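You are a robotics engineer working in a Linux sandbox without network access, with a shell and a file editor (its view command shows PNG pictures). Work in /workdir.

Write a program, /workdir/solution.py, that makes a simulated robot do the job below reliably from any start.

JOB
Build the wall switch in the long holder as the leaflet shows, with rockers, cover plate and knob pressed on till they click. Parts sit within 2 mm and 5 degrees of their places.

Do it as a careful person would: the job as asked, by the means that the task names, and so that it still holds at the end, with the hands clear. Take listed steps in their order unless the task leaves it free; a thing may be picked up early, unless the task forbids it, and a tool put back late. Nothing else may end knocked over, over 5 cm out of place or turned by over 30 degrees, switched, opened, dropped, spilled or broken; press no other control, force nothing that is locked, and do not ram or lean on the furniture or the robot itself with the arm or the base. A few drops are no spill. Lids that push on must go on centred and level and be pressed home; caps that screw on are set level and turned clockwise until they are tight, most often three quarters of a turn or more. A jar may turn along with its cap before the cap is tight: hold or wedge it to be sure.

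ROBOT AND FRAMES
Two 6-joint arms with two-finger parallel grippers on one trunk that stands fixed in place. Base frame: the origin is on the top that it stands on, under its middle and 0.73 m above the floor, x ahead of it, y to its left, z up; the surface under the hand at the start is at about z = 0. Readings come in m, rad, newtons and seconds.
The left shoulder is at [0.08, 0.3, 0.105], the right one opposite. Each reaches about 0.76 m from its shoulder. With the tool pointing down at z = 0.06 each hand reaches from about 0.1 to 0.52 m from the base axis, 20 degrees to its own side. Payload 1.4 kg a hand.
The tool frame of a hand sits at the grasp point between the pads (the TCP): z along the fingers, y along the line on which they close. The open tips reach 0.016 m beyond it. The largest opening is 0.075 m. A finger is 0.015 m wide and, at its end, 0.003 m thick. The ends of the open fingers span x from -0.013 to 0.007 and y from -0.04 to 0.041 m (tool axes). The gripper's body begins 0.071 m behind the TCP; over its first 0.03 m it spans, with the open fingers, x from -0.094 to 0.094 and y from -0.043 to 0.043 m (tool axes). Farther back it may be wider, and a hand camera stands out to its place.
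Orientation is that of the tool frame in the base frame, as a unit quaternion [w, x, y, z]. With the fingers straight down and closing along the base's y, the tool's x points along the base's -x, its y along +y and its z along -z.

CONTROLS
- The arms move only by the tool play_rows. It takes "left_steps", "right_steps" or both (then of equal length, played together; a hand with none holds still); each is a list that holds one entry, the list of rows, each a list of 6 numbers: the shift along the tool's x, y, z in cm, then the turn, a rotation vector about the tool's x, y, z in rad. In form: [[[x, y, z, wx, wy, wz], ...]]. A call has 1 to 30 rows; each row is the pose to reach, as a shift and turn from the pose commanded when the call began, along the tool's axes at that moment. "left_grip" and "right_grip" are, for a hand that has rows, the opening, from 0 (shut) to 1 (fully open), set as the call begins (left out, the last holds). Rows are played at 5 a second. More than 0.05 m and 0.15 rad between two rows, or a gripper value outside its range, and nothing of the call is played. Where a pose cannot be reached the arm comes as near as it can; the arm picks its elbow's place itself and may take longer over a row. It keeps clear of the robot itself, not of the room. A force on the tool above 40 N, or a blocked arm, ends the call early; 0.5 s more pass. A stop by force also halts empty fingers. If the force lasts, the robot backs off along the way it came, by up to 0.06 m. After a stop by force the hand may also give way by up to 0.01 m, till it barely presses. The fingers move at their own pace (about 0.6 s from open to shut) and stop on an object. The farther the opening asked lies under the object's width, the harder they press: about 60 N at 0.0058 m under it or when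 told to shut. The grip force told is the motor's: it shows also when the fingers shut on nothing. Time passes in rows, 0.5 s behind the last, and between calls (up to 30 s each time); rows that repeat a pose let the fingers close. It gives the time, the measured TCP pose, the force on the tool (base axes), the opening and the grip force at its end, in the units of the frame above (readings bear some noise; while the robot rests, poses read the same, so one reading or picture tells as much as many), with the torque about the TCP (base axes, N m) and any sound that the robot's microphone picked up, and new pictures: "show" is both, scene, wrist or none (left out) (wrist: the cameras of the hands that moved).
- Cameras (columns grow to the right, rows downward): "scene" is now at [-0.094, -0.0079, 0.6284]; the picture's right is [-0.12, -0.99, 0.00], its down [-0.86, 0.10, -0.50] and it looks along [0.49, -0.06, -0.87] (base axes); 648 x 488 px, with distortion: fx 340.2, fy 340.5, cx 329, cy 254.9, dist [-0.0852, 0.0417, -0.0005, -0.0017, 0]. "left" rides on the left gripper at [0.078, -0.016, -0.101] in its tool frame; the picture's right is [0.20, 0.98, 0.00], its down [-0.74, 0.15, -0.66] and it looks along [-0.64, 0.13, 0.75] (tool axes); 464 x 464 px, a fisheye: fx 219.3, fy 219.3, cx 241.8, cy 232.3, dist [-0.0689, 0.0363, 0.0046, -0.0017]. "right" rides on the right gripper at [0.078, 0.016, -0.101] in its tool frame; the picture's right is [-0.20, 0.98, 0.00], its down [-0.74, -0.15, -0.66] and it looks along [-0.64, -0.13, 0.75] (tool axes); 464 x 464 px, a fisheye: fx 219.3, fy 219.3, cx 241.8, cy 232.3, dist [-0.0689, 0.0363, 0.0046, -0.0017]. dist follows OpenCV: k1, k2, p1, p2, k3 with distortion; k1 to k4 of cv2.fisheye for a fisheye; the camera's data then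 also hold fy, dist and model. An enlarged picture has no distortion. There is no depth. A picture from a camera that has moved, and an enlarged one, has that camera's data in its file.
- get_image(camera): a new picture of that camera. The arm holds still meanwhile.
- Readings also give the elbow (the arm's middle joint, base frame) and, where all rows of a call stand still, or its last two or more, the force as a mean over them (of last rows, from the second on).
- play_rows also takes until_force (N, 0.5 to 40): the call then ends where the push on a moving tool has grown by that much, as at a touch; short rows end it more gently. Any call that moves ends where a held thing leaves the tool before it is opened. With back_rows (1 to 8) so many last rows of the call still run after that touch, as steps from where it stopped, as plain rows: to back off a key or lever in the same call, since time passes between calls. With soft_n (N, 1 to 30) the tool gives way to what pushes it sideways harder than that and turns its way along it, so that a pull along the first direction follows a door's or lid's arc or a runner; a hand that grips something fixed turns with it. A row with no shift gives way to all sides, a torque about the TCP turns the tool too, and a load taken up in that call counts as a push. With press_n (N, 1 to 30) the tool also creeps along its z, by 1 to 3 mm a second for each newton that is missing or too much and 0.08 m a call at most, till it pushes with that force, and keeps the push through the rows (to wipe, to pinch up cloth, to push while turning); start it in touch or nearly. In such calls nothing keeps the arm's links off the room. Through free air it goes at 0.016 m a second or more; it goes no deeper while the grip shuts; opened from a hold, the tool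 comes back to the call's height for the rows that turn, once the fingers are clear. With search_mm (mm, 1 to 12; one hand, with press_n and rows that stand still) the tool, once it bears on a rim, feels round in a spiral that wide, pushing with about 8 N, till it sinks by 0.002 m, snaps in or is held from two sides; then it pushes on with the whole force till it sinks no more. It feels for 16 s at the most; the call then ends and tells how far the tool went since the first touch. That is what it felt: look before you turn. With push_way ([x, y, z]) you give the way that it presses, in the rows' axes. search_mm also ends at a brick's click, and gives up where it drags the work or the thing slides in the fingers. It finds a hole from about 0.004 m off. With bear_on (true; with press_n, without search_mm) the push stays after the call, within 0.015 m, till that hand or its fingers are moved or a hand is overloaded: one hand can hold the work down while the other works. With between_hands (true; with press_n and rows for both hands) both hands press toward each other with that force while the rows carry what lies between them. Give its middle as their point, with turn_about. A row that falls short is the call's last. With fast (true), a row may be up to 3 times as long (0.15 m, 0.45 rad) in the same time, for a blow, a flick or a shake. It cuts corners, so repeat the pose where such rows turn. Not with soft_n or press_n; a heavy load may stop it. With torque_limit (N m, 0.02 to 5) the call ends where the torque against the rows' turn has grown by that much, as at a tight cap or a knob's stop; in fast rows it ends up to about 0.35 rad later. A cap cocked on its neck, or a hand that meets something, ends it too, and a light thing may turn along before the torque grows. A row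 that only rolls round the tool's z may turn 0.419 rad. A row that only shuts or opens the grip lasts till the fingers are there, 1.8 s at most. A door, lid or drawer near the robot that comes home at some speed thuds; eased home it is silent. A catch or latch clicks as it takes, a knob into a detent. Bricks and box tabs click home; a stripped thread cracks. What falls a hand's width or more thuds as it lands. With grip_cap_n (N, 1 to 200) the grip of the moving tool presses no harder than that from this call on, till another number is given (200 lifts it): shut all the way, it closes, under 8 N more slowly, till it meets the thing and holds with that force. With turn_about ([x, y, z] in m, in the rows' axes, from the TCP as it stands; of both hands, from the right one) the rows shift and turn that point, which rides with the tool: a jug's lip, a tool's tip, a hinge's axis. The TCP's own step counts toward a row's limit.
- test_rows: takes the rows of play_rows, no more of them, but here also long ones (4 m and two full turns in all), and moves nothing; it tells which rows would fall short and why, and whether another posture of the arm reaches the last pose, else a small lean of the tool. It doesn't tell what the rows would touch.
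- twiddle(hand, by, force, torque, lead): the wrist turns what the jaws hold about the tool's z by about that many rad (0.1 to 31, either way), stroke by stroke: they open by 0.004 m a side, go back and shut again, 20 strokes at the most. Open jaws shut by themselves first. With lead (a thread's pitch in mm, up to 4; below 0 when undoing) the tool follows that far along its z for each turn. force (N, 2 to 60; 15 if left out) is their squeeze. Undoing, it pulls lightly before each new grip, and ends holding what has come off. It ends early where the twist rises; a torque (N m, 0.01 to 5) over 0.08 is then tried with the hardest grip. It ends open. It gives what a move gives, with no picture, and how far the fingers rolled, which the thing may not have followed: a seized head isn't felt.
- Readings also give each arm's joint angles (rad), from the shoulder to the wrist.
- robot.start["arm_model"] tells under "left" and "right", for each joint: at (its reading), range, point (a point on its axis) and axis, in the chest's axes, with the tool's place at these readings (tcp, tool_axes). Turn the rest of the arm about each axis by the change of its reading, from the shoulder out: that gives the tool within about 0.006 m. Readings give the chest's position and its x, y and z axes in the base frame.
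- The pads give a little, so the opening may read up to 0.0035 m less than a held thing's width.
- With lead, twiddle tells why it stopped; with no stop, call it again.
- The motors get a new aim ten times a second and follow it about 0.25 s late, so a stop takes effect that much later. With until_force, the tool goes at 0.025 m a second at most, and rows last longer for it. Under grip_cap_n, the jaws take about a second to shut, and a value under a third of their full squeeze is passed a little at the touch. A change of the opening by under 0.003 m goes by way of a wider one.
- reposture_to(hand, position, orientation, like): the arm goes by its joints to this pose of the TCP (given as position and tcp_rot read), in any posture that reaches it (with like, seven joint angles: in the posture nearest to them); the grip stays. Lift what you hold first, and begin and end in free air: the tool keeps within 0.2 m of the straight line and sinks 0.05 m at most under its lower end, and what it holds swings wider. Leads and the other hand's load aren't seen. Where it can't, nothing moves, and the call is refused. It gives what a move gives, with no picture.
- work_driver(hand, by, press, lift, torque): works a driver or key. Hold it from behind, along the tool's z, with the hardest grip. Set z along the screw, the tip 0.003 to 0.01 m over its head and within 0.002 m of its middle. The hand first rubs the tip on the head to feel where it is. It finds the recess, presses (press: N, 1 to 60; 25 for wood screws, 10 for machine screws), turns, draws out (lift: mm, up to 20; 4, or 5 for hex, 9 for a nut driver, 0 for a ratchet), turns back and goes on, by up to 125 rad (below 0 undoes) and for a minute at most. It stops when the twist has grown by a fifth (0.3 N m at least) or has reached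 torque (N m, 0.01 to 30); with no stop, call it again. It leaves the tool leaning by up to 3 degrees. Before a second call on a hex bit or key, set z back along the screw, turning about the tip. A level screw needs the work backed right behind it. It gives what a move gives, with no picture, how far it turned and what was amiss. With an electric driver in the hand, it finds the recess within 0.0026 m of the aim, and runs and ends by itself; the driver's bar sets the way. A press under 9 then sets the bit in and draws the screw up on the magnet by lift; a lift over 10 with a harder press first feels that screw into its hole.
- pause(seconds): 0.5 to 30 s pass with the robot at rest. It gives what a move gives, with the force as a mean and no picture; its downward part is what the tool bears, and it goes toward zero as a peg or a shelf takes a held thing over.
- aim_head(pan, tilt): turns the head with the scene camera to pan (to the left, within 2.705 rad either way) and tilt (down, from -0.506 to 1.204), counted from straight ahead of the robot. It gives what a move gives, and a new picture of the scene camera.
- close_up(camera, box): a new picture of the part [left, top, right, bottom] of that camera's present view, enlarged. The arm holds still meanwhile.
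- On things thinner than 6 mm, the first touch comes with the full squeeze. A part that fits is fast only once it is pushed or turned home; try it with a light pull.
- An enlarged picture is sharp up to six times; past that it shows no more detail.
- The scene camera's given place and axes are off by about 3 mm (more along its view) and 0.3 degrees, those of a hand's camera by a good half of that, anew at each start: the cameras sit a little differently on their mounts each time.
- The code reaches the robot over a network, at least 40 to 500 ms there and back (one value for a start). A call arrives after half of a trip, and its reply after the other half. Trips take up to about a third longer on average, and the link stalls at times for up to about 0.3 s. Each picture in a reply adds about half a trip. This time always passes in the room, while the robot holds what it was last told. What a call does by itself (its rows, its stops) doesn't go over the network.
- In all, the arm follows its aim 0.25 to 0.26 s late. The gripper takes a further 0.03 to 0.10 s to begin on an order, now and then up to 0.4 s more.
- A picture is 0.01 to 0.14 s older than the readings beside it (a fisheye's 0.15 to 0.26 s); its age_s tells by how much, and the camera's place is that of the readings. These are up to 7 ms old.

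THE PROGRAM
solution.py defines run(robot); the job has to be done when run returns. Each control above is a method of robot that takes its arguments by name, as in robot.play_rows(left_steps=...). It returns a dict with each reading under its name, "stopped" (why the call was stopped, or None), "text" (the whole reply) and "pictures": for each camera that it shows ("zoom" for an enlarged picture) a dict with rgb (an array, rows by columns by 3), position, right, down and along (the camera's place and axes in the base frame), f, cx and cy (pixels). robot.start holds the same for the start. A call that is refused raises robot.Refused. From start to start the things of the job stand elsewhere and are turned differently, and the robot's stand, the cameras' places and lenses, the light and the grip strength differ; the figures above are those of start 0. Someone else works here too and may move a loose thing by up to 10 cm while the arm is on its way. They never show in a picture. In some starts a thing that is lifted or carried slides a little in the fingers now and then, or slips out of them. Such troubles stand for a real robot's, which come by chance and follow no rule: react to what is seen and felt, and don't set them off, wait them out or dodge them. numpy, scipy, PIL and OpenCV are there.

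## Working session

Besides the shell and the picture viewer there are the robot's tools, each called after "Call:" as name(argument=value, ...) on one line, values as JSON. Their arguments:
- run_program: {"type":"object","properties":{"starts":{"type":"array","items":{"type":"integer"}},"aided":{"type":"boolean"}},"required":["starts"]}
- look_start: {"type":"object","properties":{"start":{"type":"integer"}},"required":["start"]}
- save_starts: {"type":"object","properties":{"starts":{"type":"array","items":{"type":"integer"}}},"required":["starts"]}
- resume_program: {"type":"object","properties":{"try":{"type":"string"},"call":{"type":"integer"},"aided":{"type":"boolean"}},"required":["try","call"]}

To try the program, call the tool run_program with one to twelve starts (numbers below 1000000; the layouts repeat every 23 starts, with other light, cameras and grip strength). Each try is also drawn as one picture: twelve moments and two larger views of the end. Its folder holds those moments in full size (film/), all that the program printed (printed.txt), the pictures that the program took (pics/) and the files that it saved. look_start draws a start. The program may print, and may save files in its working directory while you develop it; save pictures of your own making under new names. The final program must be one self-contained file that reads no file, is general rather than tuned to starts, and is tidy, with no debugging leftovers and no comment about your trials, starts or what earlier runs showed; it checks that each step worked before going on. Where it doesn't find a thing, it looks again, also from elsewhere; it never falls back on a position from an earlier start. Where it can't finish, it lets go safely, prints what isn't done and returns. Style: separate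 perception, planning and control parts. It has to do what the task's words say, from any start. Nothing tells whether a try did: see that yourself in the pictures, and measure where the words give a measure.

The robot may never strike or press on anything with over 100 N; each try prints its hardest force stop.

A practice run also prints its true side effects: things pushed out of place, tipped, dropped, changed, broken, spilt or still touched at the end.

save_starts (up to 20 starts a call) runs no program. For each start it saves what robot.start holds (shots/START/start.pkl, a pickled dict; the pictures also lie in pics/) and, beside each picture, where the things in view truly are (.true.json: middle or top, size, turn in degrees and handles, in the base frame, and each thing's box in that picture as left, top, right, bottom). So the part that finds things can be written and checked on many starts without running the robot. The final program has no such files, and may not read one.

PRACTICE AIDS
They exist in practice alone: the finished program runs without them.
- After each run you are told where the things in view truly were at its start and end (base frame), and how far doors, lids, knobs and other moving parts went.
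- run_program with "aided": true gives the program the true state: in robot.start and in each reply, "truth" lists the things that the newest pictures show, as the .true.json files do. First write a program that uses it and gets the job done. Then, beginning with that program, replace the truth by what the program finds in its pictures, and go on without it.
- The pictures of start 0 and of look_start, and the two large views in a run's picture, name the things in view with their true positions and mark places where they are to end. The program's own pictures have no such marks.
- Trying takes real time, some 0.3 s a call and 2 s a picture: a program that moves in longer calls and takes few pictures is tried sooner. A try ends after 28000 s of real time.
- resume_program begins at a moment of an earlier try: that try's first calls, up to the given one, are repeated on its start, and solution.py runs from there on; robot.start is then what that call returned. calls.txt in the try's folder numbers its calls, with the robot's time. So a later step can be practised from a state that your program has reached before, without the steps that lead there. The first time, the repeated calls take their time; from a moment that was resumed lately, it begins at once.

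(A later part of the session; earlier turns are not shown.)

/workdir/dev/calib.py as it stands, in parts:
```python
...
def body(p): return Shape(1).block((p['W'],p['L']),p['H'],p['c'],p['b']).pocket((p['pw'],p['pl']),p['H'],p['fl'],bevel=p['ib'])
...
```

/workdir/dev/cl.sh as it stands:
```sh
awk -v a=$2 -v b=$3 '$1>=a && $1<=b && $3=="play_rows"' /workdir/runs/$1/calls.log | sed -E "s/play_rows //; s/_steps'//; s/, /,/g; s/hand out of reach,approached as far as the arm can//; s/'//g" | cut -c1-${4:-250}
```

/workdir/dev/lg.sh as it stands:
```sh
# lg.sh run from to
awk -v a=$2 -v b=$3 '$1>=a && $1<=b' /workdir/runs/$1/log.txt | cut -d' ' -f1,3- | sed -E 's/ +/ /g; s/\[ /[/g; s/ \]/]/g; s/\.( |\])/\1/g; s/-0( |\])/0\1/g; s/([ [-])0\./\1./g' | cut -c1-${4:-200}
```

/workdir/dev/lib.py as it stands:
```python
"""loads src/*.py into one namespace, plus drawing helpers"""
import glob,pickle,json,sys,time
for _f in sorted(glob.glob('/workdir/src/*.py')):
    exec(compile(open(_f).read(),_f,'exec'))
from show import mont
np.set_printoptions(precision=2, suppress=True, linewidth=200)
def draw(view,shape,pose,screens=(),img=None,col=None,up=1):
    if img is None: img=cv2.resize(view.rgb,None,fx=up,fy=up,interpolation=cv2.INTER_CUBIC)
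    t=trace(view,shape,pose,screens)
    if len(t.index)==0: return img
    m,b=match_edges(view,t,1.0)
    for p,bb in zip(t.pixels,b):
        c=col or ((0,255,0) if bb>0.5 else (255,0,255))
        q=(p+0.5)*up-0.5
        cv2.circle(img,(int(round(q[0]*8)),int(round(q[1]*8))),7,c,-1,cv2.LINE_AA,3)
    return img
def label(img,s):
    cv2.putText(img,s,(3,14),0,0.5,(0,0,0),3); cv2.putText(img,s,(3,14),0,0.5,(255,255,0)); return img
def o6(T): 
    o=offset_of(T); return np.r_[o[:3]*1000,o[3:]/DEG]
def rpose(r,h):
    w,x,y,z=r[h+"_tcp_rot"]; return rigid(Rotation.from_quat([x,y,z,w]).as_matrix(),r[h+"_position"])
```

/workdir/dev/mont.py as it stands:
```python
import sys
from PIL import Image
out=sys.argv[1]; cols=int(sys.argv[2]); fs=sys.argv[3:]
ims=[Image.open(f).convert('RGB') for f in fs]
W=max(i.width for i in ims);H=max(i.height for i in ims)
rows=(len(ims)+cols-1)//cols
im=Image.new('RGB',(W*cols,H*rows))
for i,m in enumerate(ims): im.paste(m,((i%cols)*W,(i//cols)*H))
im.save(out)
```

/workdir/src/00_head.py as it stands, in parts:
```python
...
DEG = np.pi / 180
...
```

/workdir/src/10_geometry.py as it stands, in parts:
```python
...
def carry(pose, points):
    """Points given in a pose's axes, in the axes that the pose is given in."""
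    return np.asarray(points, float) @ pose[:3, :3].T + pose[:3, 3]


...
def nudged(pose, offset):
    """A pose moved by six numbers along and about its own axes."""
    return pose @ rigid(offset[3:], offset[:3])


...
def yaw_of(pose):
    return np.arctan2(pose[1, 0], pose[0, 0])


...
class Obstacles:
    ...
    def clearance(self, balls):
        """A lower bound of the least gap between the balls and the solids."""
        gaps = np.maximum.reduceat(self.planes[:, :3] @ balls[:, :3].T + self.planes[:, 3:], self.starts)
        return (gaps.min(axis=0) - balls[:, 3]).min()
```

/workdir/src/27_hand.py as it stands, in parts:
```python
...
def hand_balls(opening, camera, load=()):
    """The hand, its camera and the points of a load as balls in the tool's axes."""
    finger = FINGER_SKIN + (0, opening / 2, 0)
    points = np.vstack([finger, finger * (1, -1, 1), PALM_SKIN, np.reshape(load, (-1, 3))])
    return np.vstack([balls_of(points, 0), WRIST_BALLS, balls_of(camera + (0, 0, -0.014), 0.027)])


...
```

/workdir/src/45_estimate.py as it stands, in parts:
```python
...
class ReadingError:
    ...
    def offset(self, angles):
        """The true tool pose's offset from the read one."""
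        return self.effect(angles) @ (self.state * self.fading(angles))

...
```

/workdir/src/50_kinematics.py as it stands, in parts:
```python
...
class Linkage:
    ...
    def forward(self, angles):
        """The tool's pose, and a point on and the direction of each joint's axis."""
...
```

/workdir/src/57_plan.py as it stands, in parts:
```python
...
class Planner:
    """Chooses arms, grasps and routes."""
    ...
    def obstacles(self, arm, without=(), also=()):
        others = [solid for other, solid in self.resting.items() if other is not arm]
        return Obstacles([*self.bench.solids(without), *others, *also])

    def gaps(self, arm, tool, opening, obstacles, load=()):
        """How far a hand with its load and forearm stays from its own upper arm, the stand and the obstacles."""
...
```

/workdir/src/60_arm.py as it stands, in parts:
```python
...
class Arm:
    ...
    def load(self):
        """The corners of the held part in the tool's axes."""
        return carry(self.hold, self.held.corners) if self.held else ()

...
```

```bash
cd /workdir && bash dev/cl.sh 018_start50 113 134 215 | sed 's/stops so far.*//'; bash dev/lg.sh 018_start50 110 134 200 | grep -E "locate|got|wake"; grep rest runs/018_start{35,48}/log.txt; echo 54; bash dev/lg.sh 018_start54 170 230 200 | grep -vE "find \[\]" | head -24; echo 39; bash dev/lg.sh 018_start39 140 160 200 | grep -vE "find \[\]" | head -24
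```

```text
115 181.4 {right: 22x[30.14,10.68,5.98,0.19,0.03,0.69],right_grip: 0.41} ([0.03,-0.1644,0.0698],[0.7,1.5,0.7],0.0313,[1.6,-0.319,0.0,2.318,1.309,1.672,1.367]) ["right : row 16 (row 16: the arm would meet the robots 
116 190.4 {right: 29x[-3.69,0.91,-8.08,-0.09,-0.29,-2.88],right_grip: 0.41} ([0.0545,-0.1318,0.151],[-0.4,1.1,1.5],0.0313,[1.887,-0.386,0.0,2.035,1.468,1.602,-1.248]) []
117 193.4 {right: 13x[-2.78,3.14,9.55,-0.2,0.02,-0.24],right_grip: 0.41} ([0.0315,-0.1622,0.068],[-4.1,4.5,19.2],0.0313,[2.08,-0.291,0.0,2.327,1.29,1.571,-1.29]) [
118 202.4 {right: 30x[16.02,15.14,-4.81,0.09,-0.15,2.31]} ([0.215,-0.2636,0.1458],[-1.7,-0.3,0.6],0.0313,[0.454,-0.36,0.0,2.035,1.407,1.63,-0.614]) [
119 209.0 {right: 30x[27.23,-1.17,-0.32,0.06,0.11,2.46]} ([0.0925,-0.5063,0.1458],[-0.9,2.3,-0.1],0.0313,[-1.391,-0.119,0.0,1.847,1.361,1.602,0.007]) [
120 209.8 {right: 1x[0.0,0.0,0.0,0.0,-0.0,-0.0]} ([0.0925,-0.5064,0.1458],[0.0,1.6,-1.4],0.0313,[-1.391,-0.119,0.0,1.847,1.36,1.602,0.007]) [
121 216.5 {left: 30x[51.32,-27.07,4.45,0.14,0.31,0.94],left_grip: 0.51} ([0.2722,-0.0517,0.108],[-0.8,1.7,0.3],0.0384,[0.817,0.391,0.0,1.499,1.063,1.293,1.29]) [
122 219.3 {left: 17x[23.69,1.95,10.55,-0.11,0.21,0.21],left_grip: 0.51} ([0.0434,-0.1659,0.0731],[0.9,-1.3,1.3],0.0384,[1.396,0.536,0.0,1.475,0.894,1.227,1.644]) ["left : row 11 (row 11: the arm would meet the robot
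123 228.1 {left: 30x[-33.29,44.08,-29.16,0.06,-0.48,-0.76]} ([0.3309,0.3858,0.1334],[2.9,1.0,0.4],0.0384,[-0.456,0.101,0.0,1.693,1.265,1.457,0.559]) [
124 231.2 {left: 12x[3.44,25.8,-5.26,-0.14,-0.01,-0.4]} ([0.0881,0.4964,0.1503],[0.7,1.9,1.2],0.0384,[-1.421,-0.106,0.0,1.827,1.424,1.578,-0.007]) [
125 237.9 {right: 30x[35.18,0.72,7.74,0.35,0.1,-1.58],right_grip: 0.51} ([0.039,-0.167,0.0585],[12.2,10.5,29.9],0.038,[1.229,-0.105,0.0,2.328,1.285,1.405,1.016]) [
127 239.0 {right: 7x[-0.45,1.64,3.3,-0.03,-0.01,-0.03]} ([0.0373,-0.1674,0.0616],[6.6,6.7,12.6],0.038,[1.23,-0.103,0.0,2.321,1.302,1.396,1.016]) [
128 247.8 {right: 30x[0.92,0.38,-9.17,-0.14,-0.29,-1.96],right_grip: 0.51} ([0.0367,-0.1681,0.0615],[3.0,2.8,7.0],0.038,[1.229,-0.103,0.0,2.323,1.304,1.393,1.014]) ["right : row 1 (row 1: the arm would meet the robo
129 254.7 {right: 20x[1.93,1.47,1.11,-0.08,-0.76,-0.02],right_grip: 0.41} ([0.0154,-0.1584,0.05],[1.6,-0.5,-0.1],0.0314,[2.028,-0.264,0.0,2.354,1.283,1.955,1.794]) [
131 257.1 {right: 8x[0.85,0.85,1.84,0.01,0.01,0.01]} ([0.0138,-0.1526,0.0294],[-1.9,1.3,0.5],0.0314,[2.014,-0.202,0.0,2.398,1.183,1.948,1.794]) [
133 258.4 {right: 1x[0.0,0.0,0.0,0.0,0.0,0.0],right_grip: 0.0} ([0.0144,-0.1526,0.03],[-1.6,0.6,2.7],0.0215,[2.009,-0.206,0.0,2.396,1.187,1.946,1.792]) [
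134 259.6 {right: 3x[-1.05,-0.42,-2.21,0.0,0.0,0.0]} ([0.0147,-0.1528,0.0524],[-0.6,-0.5,-1.7],0.0215,[2.007,-0.246,0.0,2.332,1.285,1.946,1.791]) [
114 wake right err [6.4 -9.8 2.5 -1.6 3.4 -.3] [.94]
126 locate [.9] miss [-9 -5.9 36.1 .6 1.8 -1.2] moved [1 3.5 .8] jump [-2.4 -3.2 1.5 .7 0 .2]
130 locate [.92] miss [-5.1 -.3 21.1 -.4 -.1 .8] moved [2 -1.4 -.7] jump [3.7 -3.3 2.2 .3 1.1 -.1]
132 locate [.96] miss [.4 .3 .4 -.3 .1 .1] moved [.1 -.7 -.2] jump [0 .1 .4 0 -.2 0]
134 got 21.5 hold [-3 0 -.3 0 12.9 0] err [-4 -16.1 6.7 4.3 1.7 -1.7]
runs/018_start35/log.txt:7 4.4 rest left [0.16 0.13 0.15]
runs/018_start35/log.txt:8 11.4 rest right [ 0.09 -0.5   0.15]
runs/018_start35/log.txt:104 195.9 rest right [ 0.09 -0.5   0.15]
runs/018_start48/log.txt:8 4.5 rest left [0.23 0.2  0.15]
runs/018_start48/log.txt:9 11.2 rest right [ 0.09 -0.5   0.15]
runs/018_start48/log.txt:147 259.3 rest right [ 0.09 -0.5   0.15]
54
170 bring [.98] hold [.5 -.1 1.2 0 .9 0]
172 watch insert [.97, .89] miss [-2.3 .7 34.3 0 -.1 .4] hold [.5 -.1 1.2 0 1.1 -.1] jump [-1.7 1 -1.1 -.2 .1 -.1] Fz 1.4
174 watch line_up [.97, .92] miss [.6 -.1 11.8 .2 -.2 -.2] hold [.4 -.1 1.2 0 1.2 -.1] jump [-.2 -.1 0 .1 0 0] Fz .5
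176 watch push_home [.97, .8] miss [.5 .5 .4 .3 0 0] hold [.4 -.1 1.2 0 1.3 -.1] jump [.2 -.6 -.5 .2 -.1 -.1] Fz 3.9
176 PUSH dimmer module True
179 CONFIRM dimmer module [.88, .96] [.1 .2 -.2 .3 .4 0] 
179 == 6 contact slider
179 LEG right slider 213,-369 .92 turn 0 lean 0 open 44 cost .0 .2s
188 find ['slider 121,-332 .84']
188 !! SETBACK in locate : the contact slider is not where it was seen [.04]
188 LEG right slider 413,-160 .88 turn 180 lean 0 open 44 cost .0 .1s
190 locate [.93] miss [3.9 1.1 30.1 -.2 -.3 .5] moved [-3 -.2 -.5] jump [-1.8 1.3 -2.8 -.4 -.4 -.1]
192 locate [.98] miss [.5 .1 .3 -.1 .6 -.2] moved [-2.5 .1 .3] jump [1.7 -.4 -.8 .1 .5 .1]
194 got 26.5 hold [-1.6 0 -.8 0 -.5 0] err [.6 -3.8 1.3 -1.6 3.9 1.7]
196 bring [.92] hold [-1.7 .2 -.5 -.2 3.2 .1]
198 watch insert [.93, .94] miss [2.5 -1 26.7 .3 -1.2 -.1] hold [-1.8 .2 -.4 -.1 3.6 .2] jump [-.1 .9 1 .3 .5 -.1] Fz .0
200 watch line_up [.87, .97] miss [.1 .7 11.1 .4 -.6 .1] hold [-1.8 .1 -.4 -.2 4 .2] jump [-.2 -.1 -.6 0 0 0] Fz -.3
202 watch line_up [.88, .97] miss [-.7 .7 8.2 .3 0 .2] hold [-1.8 .1 -.4 -.2 4.3 .3] jump [0 -.2 -.2 0 0 -.1] Fz .2
204 watch push_home [.98, .95] miss [-1.1 .2 .5 .2 6.9 .2] hold [-.6 .2 -1.1 -.2 -2.6 .3] jump [.5 -.5 -.3 .1 0 0] Fz 4.0
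204 PUSH contact slider True
207 CONFIRM contact slider [.93, .84] [0 .2 1.1 -.2 .4 .2] 
207 == 7 contact slider
207 LEG right slider 227,-104 .85 turn 0 lean 0 open 44 cost .0 .1s
209 locate [.94] miss [-5.7 1.8 25.6 .3 1.2 -.9] moved [1.9 -.8 .5] jump [-2.5 -.4 .7 .2 -.6 .2]
39
142 bring [.53, .53, .54] hold [2.8 .6 -.2 .1 -12.9 0]
147 set down []
147 LEG left body 222,1 1.00 turn 180 lean 0 open 56 cost .0 .1s
149 locate [.98] miss [3.9 2.4 27.5 .4 -.5 0] moved [-2.1 -1.1 .1] jump [-2.5 1.3 3.5 -.2 -.2 0]
151 locate [.97] miss [1.1 1 0 .1 .2 -.2] moved [-.9 -.4 .1] jump [.1 .1 .1 .1 .1 0]
153 got 39.3 hold [-.8 0 .7 0 -.1 0] err [-8.5 -11.4 2.5 -.1 -3.8 -4.1]
156 bring [.99] hold [-.5 -.1 .9 0 -.5 -.1]
158 watch insert [.99, .92] miss [-.6 .6 33.5 -.3 .5 1.1] hold [-.5 -.1 .9 0 -.7 0] jump [.2 .1 -1.2 -.1 .1 -.3] Fz .6
160 watch line_up [.95, .9] miss [-.6 -.3 12 .1 .3 .2] hold [-.5 -.1 .9 .1 -.8 0] jump [-.8 .1 -.1 .1 .1 -.3] Fz 1.3
```

```bash
cd /workdir && python dev/mont.py dev/m.png 2 runs/018_start35/film/11_*.png runs/018_start48/film/11_*.png runs/018_start54/film/11_*.png runs/018_start39/film/11_*.png
```

```text
(no output)
```

View /workdir/dev/m.png

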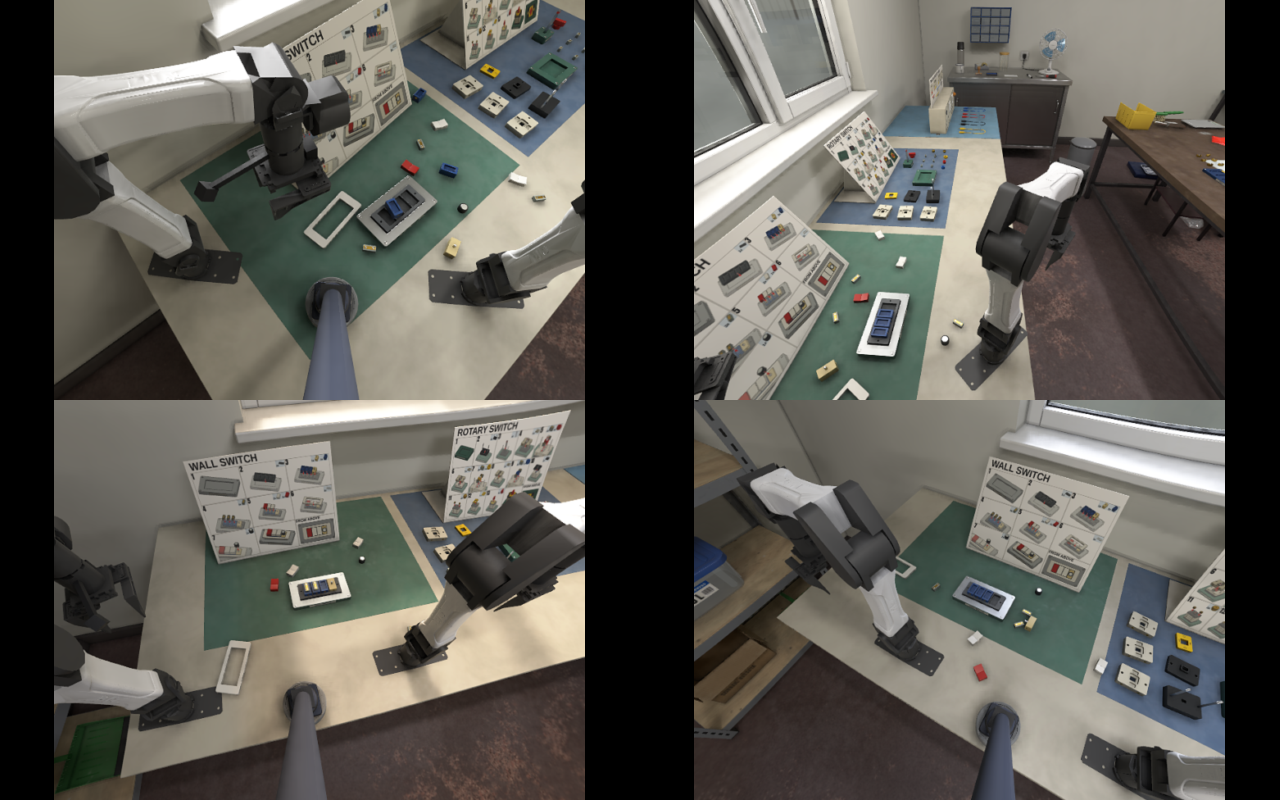

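```bash
cd /workdir && cat > dev/st.py <<'E'
"""load a saved state: b=state(run,n)"""
__name__='x'
exec(open('/workdir/dev/plan_all.py').read())
class Up(pickle.Unpickler):
    def persistent_load(s,i): return None if i=='spy' else globals()[i[1:]]
def state(run,n):
    b=Up(open(f'/workdir/runs/{run}/state/{n}.pkl','rb')).load()
    f=open(f'/workdir/runs/{run}/rec.pkl','rb')
    try:
        while True:
            r=pickle.load(f)
            if r['n']>n: break
            b.rig.readings=r['read']
    except EOFError: pass
    b.planner=Planner(b.bench,b.arms)
    return b
E
ls runs/018_start50/state | sort -n | tr '\n' ' '; python - <<'E'
exec(open('/workdir/dev/st.py').read())
b=state('018_start50',127); arm=b.arms[1]; P=b.planner
for q,op in (([1.6,-0.319,2.318,1.309,1.672,1.367],.0313),([2.08,-0.291,2.327,1.29,1.571,-1.29],.0313),([1.229,-0.105,2.328,1.285,1.405,1.016],.038),([2.014,-0.202,2.398,1.183,1.948,1.794],.0314)):
    q=np.array(q); read=arm.linkage.forward(q)[0]; true=nudged(read,arm.error.offset(q))
    print()
    for t in (read,true):
        h=hand_balls(op,arm.mount[:3,3]); loc=h[:,:3].copy(); h[:,:3]=carry(t,h[:,:3])
        g=np.array([P.body.clearance(x[None]) for x in h]); k=g.argmin()
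        print(t[:3,3]*1000,'head %.0f'%(yaw_of(t)/DEG),P.gaps(arm,t,op,P.obstacles(arm))*1000,'nearest',loc[k]*1000,h[k,:3]*1000)
E
```

```text
24.pkl 34.pkl 69.pkl 88.pkl 109.pkl 115.pkl 117.pkl 122.pkl 127.pkl 128.pkl 142.pkl 170.pkl 187.pkl 209.pkl 227.pkl 248.pkl 266.pkl 288.pkl 307.pkl 333.pkl 354.pkl 
[  29.72 -165.02   69.56] head -166 [43.17  8.02 31.06] nearest [  7.3  -22.15   0.  ] [  27.74 -187.98   73.13]
[  36.05 -175.15   71.52] head -166 [35.51 -1.8  32.46] nearest [  7.3 -20.2   8. ] [  34.35 -197.8    68.39]

[  31.44 -162.29   67.64] head 13 [44.88  7.84 29.44] nearest [-20.    22.15   0.  ] [  16.85 -188.16   70.52]
[  42.28 -170.45   68.08] head 13 [37.5   0.84 28.98] nearest [-16.25  21.18   4.  ] [  31.44 -195.16   68.65]

[  38.93 -166.57   58.4 ] head -172 [38.96  3.45 18.24] nearest [  7.3 -21.6  16. ] [  32.3  -192.55   50.82]
[  42.55 -173.62   63.69] head -173 [35.32 -3.84 23.03] nearest [  7.3 -21.6  16. ] [  35.41 -199.84   57.6 ]

[  13.53 -152.83   29.02] head -163 [50.8   3.87 -5.02] nearest [-15.13 -39.7  -43.  ] [  17.53 -185.22   79.9 ]
[  24.89 -163.74   29.56] head -161 [41.81  1.07 -1.43] nearest [  7.3  -28.57 -18.75] [  16.85 -190.95   49.97]
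```

```bash
cd /workdir && cat src/20_shape.py; sed -n 68,220p src/30_view.py
```

```text
# ======================================================================================
# The kit's shapes
# ======================================================================================

class Shape:
    """A thing's edges as sample points, and the solids that it fills.  Drawn in millimetres.

    A sample has a place, a direction, the normals of the two faces that meet there, the
    radius that rounds them off, a weight and, inside a pocket, the mouth it is seen through.
    """

    NO_MOUTH = (0, 0, 0, 0, 0)

    def __init__(self, pitch):
        self.pitch = pitch
        self.rows = []
        self.solids = []
        self._table = None

    def sample(self, place, direction, first, second, radius=0.0, weight=1.0, mouth=NO_MOUTH):
        first, second = unit(first), unit(second)
        axis = np.asarray(place, float) - radius * (first + second) / (1 + first @ second)
        self.rows.append([*axis * MM, *unit(direction), *first, *second, radius * MM, weight,
                          *np.multiply(mouth, MM)])

    def line(self, start, end, first=UP, second=UP, **style):
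        start, end = np.asarray(start, float), np.asarray(end, float)
        count = self.count(np.linalg.norm(end - start))
        for share in (np.arange(count) + 0.5) / count:
            self.sample(start + share * (end - start), end - start, first, second, **style)
        return self

    def count(self, length):
        return max(1, int(round(length / self.pitch)))

    def outline(self, size, z, middle=(0, 0), trim=0.5, face=1, wall=0, **style):
        """Four sides of a level rectangle; face: up or down; wall: outward, inward or none."""
        for axis, sign in itertools.product((0, 1), (-1, 1)):
            out, along = sign * np.eye(3)[axis], np.eye(3)[1 - axis]
            centre = np.array([*middle, z]) + out * size[axis] / 2
            half = along * (size[1 - axis] / 2 - trim)
            first = face * UP if face else wall * out
            self.line(centre - half, centre + half, first, wall * out if wall else first, **style)
        return self

    def circle(self, diameter, z, middle=(0, 0), face=1, wall=0, arc=(0, 2 * np.pi), **style):
        count = self.count((arc[1] - arc[0]) * diameter / 2)
        for angle in arc[0] + (arc[1] - arc[0]) * (np.arange(count) + 0.5) / count:
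            out = np.array([np.cos(angle), np.sin(angle), 0.0])
            self.sample(np.array([*middle, z]) + out * diameter / 2, np.cross(UP, out),
                        face * UP, wall * out if wall else face * UP, **style)
        return self

    def posts(self, size, low, high, corner):
        """The four upright, rounded edges of a block."""
        for sx, sy in itertools.product((-1, 1), repeat=2):
            x, y = sx * size[0] / 2, sy * size[1] / 2
            self.line((x, y, low + 0.5), (x, y, high - 0.5), (sx, 0, 0), (0, sy, 0), radius=corner)
        return self

    def fill(self, size, low, high, middle=(0, 0)):
        corners = box_corners((-size[0] / 2, -size[1] / 2, low), (size[0] / 2, size[1] / 2, high))
        self.solids.append(Solid((corners + (*middle, 0)) * MM))
        return self

    def block(self, size, height, corner, bevel):
        self.outline(size, height, trim=corner, wall=1, radius=bevel)
        self.outline(size, 0, trim=corner, face=-1, wall=1, radius=bevel, weight=0.5)
        return self.posts(size, 0, height, corner)

    def pocket(self, size, top, floor, middle=(0, 0), bevel=0.0, floor_weight=0.3):
        mouth = (*middle, top, size[0] / 2, size[1] / 2)
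        self.outline(size, top, middle, trim=1.0, wall=-1, radius=bevel)
        return self.outline(size, floor, middle, trim=1.0, face=0, wall=-1, weight=floor_weight, mouth=mouth)

    @property
    def table(self):
        if self._table is None:
            self._table = np.array(self.rows)
        return self._table

    def seen_from(self, eye):
        """Places, directions and weights of the samples; the weight is 0 where one can't be seen."""
        table = self.table
        axis, direction, first, second = (table[:, k:k + 3] for k in (0, 3, 6, 9))
        radius, weight, mouth = table[:, 12], table[:, 13], table[:, 14:]
        ray = unit(eye - axis)
        facing = ((first * ray).sum(1) > 0.02).astype(int) + ((second * ray).sum(1) > 0.02)
        crest = unit(first + second)
        rim = unit(np.cross(direction, ray))
        rim *= np.sign((rim * crest).sum(1))[:, None]
        places = axis + radius[:, None] * np.where(facing[:, None] == 2, crest, rim)
        soft = (facing == 2) & (radius > 0.9 * MM)
        at_mouth = places + ray * ((mouth[:, 2] - places[:, 2]) / np.maximum(ray[:, 2], 1e-3))[:, None]
        sunk = (mouth[:, 3] > 0) & (np.abs(at_mouth[:, :2] - mouth[:, :2]) > mouth[:, 3:]).any(1)
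        slant = np.linalg.norm(np.cross(direction, ray), axis=1)
        return places, direction, weight * slant * ((facing > 0) & ~soft & ~sunk)


class Group:
    """Several shapes at fixed poses, seen as one; they may hide each other."""

    def __init__(self, members):
        self.members = list(members)
        self.owned = [[solid.moved(pose) for solid in shape.solids] for shape, pose, _ in self.members]
        self.solids = [solid for solids in self.owned for solid in solids]

    def seen_from(self, eye):
        parts = []
        for index, (shape, pose, trust) in enumerate(self.members):
            places, directions, weights = shape.seen_from(carry(inverse(pose), eye))
            places, weights = carry(pose, places), weights * trust
            for other, solids in enumerate(self.owned):
                for solid in solids if other != index else ():
                    weights = weights * ~solid.hides(eye, places, 0.1 * MM)
            parts.append((places, directions @ pose[:3, :3].T, weights))
        return tuple(np.concatenate(column) for column in zip(*parts))
@dataclass
class Trace:
    """The samples of a shape that a view shows."""
    index: np.ndarray
    places: np.ndarray
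    weights: np.ndarray
    pixels: np.ndarray
    normals: np.ndarray
    share: float


@dataclass
class Fit:
    """A shape's pose in the camera's axes, how sure it is, and how well the picture bears it out."""
    pose: np.ndarray
    information: np.ndarray
    support: float
    share: float


def trace(view, shape, pose, screens=()):
    """Projects a shape at a pose in the camera's axes; screens are (solid, margin) in those axes."""
    places, directions, weights = shape.seen_from(inverse(pose)[:3, 3])
    index = np.flatnonzero(weights > 0)
    points = carry(pose, places[index])
    pixels = view.pixels(points)
    keep = view.shows(pixels) & (points[:, 2] > 0.01)
    for solid, margin in screens:
        keep &= ~solid.hides(np.zeros(3), points, margin)
    index, points, pixels = index[keep], points[keep], pixels[keep]
    along = unit(view.pixels(points + 0.2 * MM * directions[index] @ pose[:3, :3].T) - pixels)
    return Trace(index, places[index], weights[index], pixels, along[:, ::-1] * (1, -1),
                 weights[index].sum() / max(weights.sum(), 1e-9))


def sensitivity(view, pose, traced):
    """How each sample moves along its normal, in pixels, with the six offsets of the pose."""
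    points = carry(pose, traced.places)
    step = 0.01 * MM
    pull = np.stack([((view.pixels(points + step * axis) - traced.pixels) * traced.normals).sum(1) / step
                     for axis in pose[:3, :3].T], axis=1)
    return np.hstack([pull, np.cross(traced.places, pull)])


def match_edges(view, traced, blur):
    """For each sample the offset to the edge that it most likely belongs to, and the belief in it."""
    offsets, strengths = view.edges_across(traced.pixels, traced.normals, int(2.5 * blur + 1.5))
    likeness = strengths * np.exp(-0.5 * (offsets / blur) ** 2)
    total = likeness.sum(1)
    return (likeness * offsets).sum(1) / (total + 1e-9), total / (total + 0.012)


def fit_shape(view, shape, expected, sureness, start=None, screens=(), blurs=(4, 3, 2, 1.5, 1.2, 1, 1, 1), slop=0.0):
    """Fits a shape's edges to a picture, given an expected pose and that pose's information matrix.

    The slop is how much larger or smaller the thing may look without being any nearer or farther.
    """
    pose = expected if start is None else start
    information = np.zeros((6, 6))
    for blur in blurs:
        traced = trace(view, shape, pose, screens)
        if len(traced.index) < 8:
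            return Fit(pose, np.zeros((6, 6)), 0.0, 0.0)
        misses, belief = match_edges(view, traced, blur)
        rates = sensitivity(view, pose, traced)
        weights = traced.weights * belief / (2.0 * blur) ** 2
        spokes = traced.places - traced.places.mean(axis=0)
        swell = slop * (rates[:, :3] * spokes).sum(1) / np.linalg.norm(spokes, axis=1).mean()
        weighted = weights[:, None] * (rates - np.outer(swell, (weights * swell) @ rates) / (1 + weights @ swell ** 2))
        information = weighted.T @ rates
        drift = offset_of(inverse(expected) @ pose)
        pose = nudged(pose, np.linalg.solve(information + sureness, weighted.T @ misses - sureness @ drift))
    return Fit(pose, information, *support_of(view, shape, pose, screens))


def support_of(view, shape, pose, screens=()):
    """The share of the shape's shown edges that the picture has too, and the share that is shown."""
    traced = trace(view, shape, pose, screens)
    if len(traced.index) < 8:
        return 0.0, 0.0
    offsets, strengths = view.edges_across(traced.pixels, traced.normals, 3)
    slack = np.clip(0.3 * MM * view.focal[0] / np.linalg.norm(carry(pose, traced.places), axis=1), 1.0, 2.5)
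    best = (strengths * (np.abs(offsets) < slack[:, None])).max(axis=1)
    return float(np.average(np.minimum(best / 0.012, 1.0), weights=traced.weights)), traced.share


def sureness_of(shift, height, tilt, yaw):
    """The information matrix of a pose with these spreads."""
    return np.diag(1.0 / np.array([shift, shift, height, tilt, tilt, yaw]) ** 2)


def edge_field(tone, spread=1.0):
    """Edge directions as complex numbers of doubled angle, near 1 in size on a clear edge."""
    gx = cv2.Sobel(tone, cv2.CV_32F, 1, 0, scale=1 / 8) / (tone + 30)
    gy = cv2.Sobel(tone, cv2.CV_32F, 0, 1, scale=1 / 8) / (tone + 30)
    xx, yy, xy = (gx * gx).sum(2), (gy * gy).sum(2), (gx * gy).sum(2)
    energy = xx + yy
    level = 0.5 * energy + 0.5 * cv2.dilate(energy, np.ones((3, 3), np.uint8)) + 0.03 ** 2
    return (cv2.GaussianBlur((xx - yy) / level, (0, 0), spread)
            + 1j * cv2.GaussianBlur(2 * xy / level, (0, 0), spread)).astype(np.complex64)


class Matcher:
    """Slides edge templates over an edge field."""

    def __init__(self, edges, margin):
        self.size = tuple(fft.next_fast_len(n + margin) for n in edges.shape)
        self.spectrum = fft.fft2(edges, self.size)

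    def scores(self, pixels, normals, weights):
        """The template's score for each shift, as rows by columns; negative shifts wrap round."""
        template = np.zeros(self.size, np.complex64)
        columns, rows = np.rint(pixels).astype(int).T
        np.add.at(template, (rows % self.size[0], columns % self.size[1]),
                  weights / weights.sum() * (normals[:, 0] + 1j * normals[:, 1]) ** 2)
        return fft.ifft2(self.spectrum * np.conj(fft.fft2(template))).real


def peaks_of(scores, count, radius, least):
    """(score, row, column) of the best local maxima."""
    scores = np.ascontiguousarray(scores, np.float32)
    tops = (scores >= cv2.dilate(scores, np.ones((2 * radius + 1,) * 2, np.uint8))) & (scores > least)
    return sorted(((scores[r, c], r, c) for r, c in zip(*np.nonzero(tops))), reverse=True)[:count]


def seek_shape(view, shape, expected, sureness, reach, screens=(), variants=((0,) * 6,), tries=3, slop=0.0):
    """Fits a shape that may lie up to a reach aside from where it is expected."""
    distance = np.linalg.norm(expected[:3, 3])
    scale = view.focal[0] / distance
    shrink = int(np.clip(round(0.7 * MM * scale), 1, 4))
    span = int(reach * scale / shrink) + 1
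    tone = cv2.resize(view.tone, None, fx=1 / shrink, fy=1 / shrink, interpolation=cv2.INTER_AREA)
    matcher = Matcher(edge_field(tone), 2 * span)
    shifts = np.arange(-span, span + 1)
    guesses = []
    for variant in variants:
        pose = nudged(expected, variant)
        traced = trace(view, shape, pose, screens)
        if len(traced.index) < 8:
            continue
        scores = matcher.scores((traced.pixels + 0.5) / shrink - 0.5, traced.normals, traced.weights)
        middle = carry(pose, np.average(traced.places, axis=0, weights=traced.weights))
        rates = np.stack([view.pixels(middle + MM * axis) - view.pixels(middle) for axis in np.eye(3)], 1) / MM
        for score, row, column in peaks_of(scores[np.ix_(shifts, shifts)], 2, 2, 0.02):
            move = np.linalg.pinv(rates) @ (shrink * shifts[[column, row]])
            guesses.append((score, rigid(shift=move) @ pose))
    guesses.sort(key=lambda guess: -guess[0])
    blurs = (1.8 * shrink, 1.5 * shrink, 1.2 * shrink, max(shrink, 1.2), max(0.7 * shrink, 1.2), 1.2, 1, 1, 1)
    fits = [fit_shape(view, shape, expected, sureness, start, screens, blurs, slop)
            for start in [pose for _, pose in guesses[:tries]] + [expected]]
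    return max(fits, key=lambda fit: fit.support * min(1.0, fit.share / max(fits[-1].share, 1e-3) + 0.2))
```

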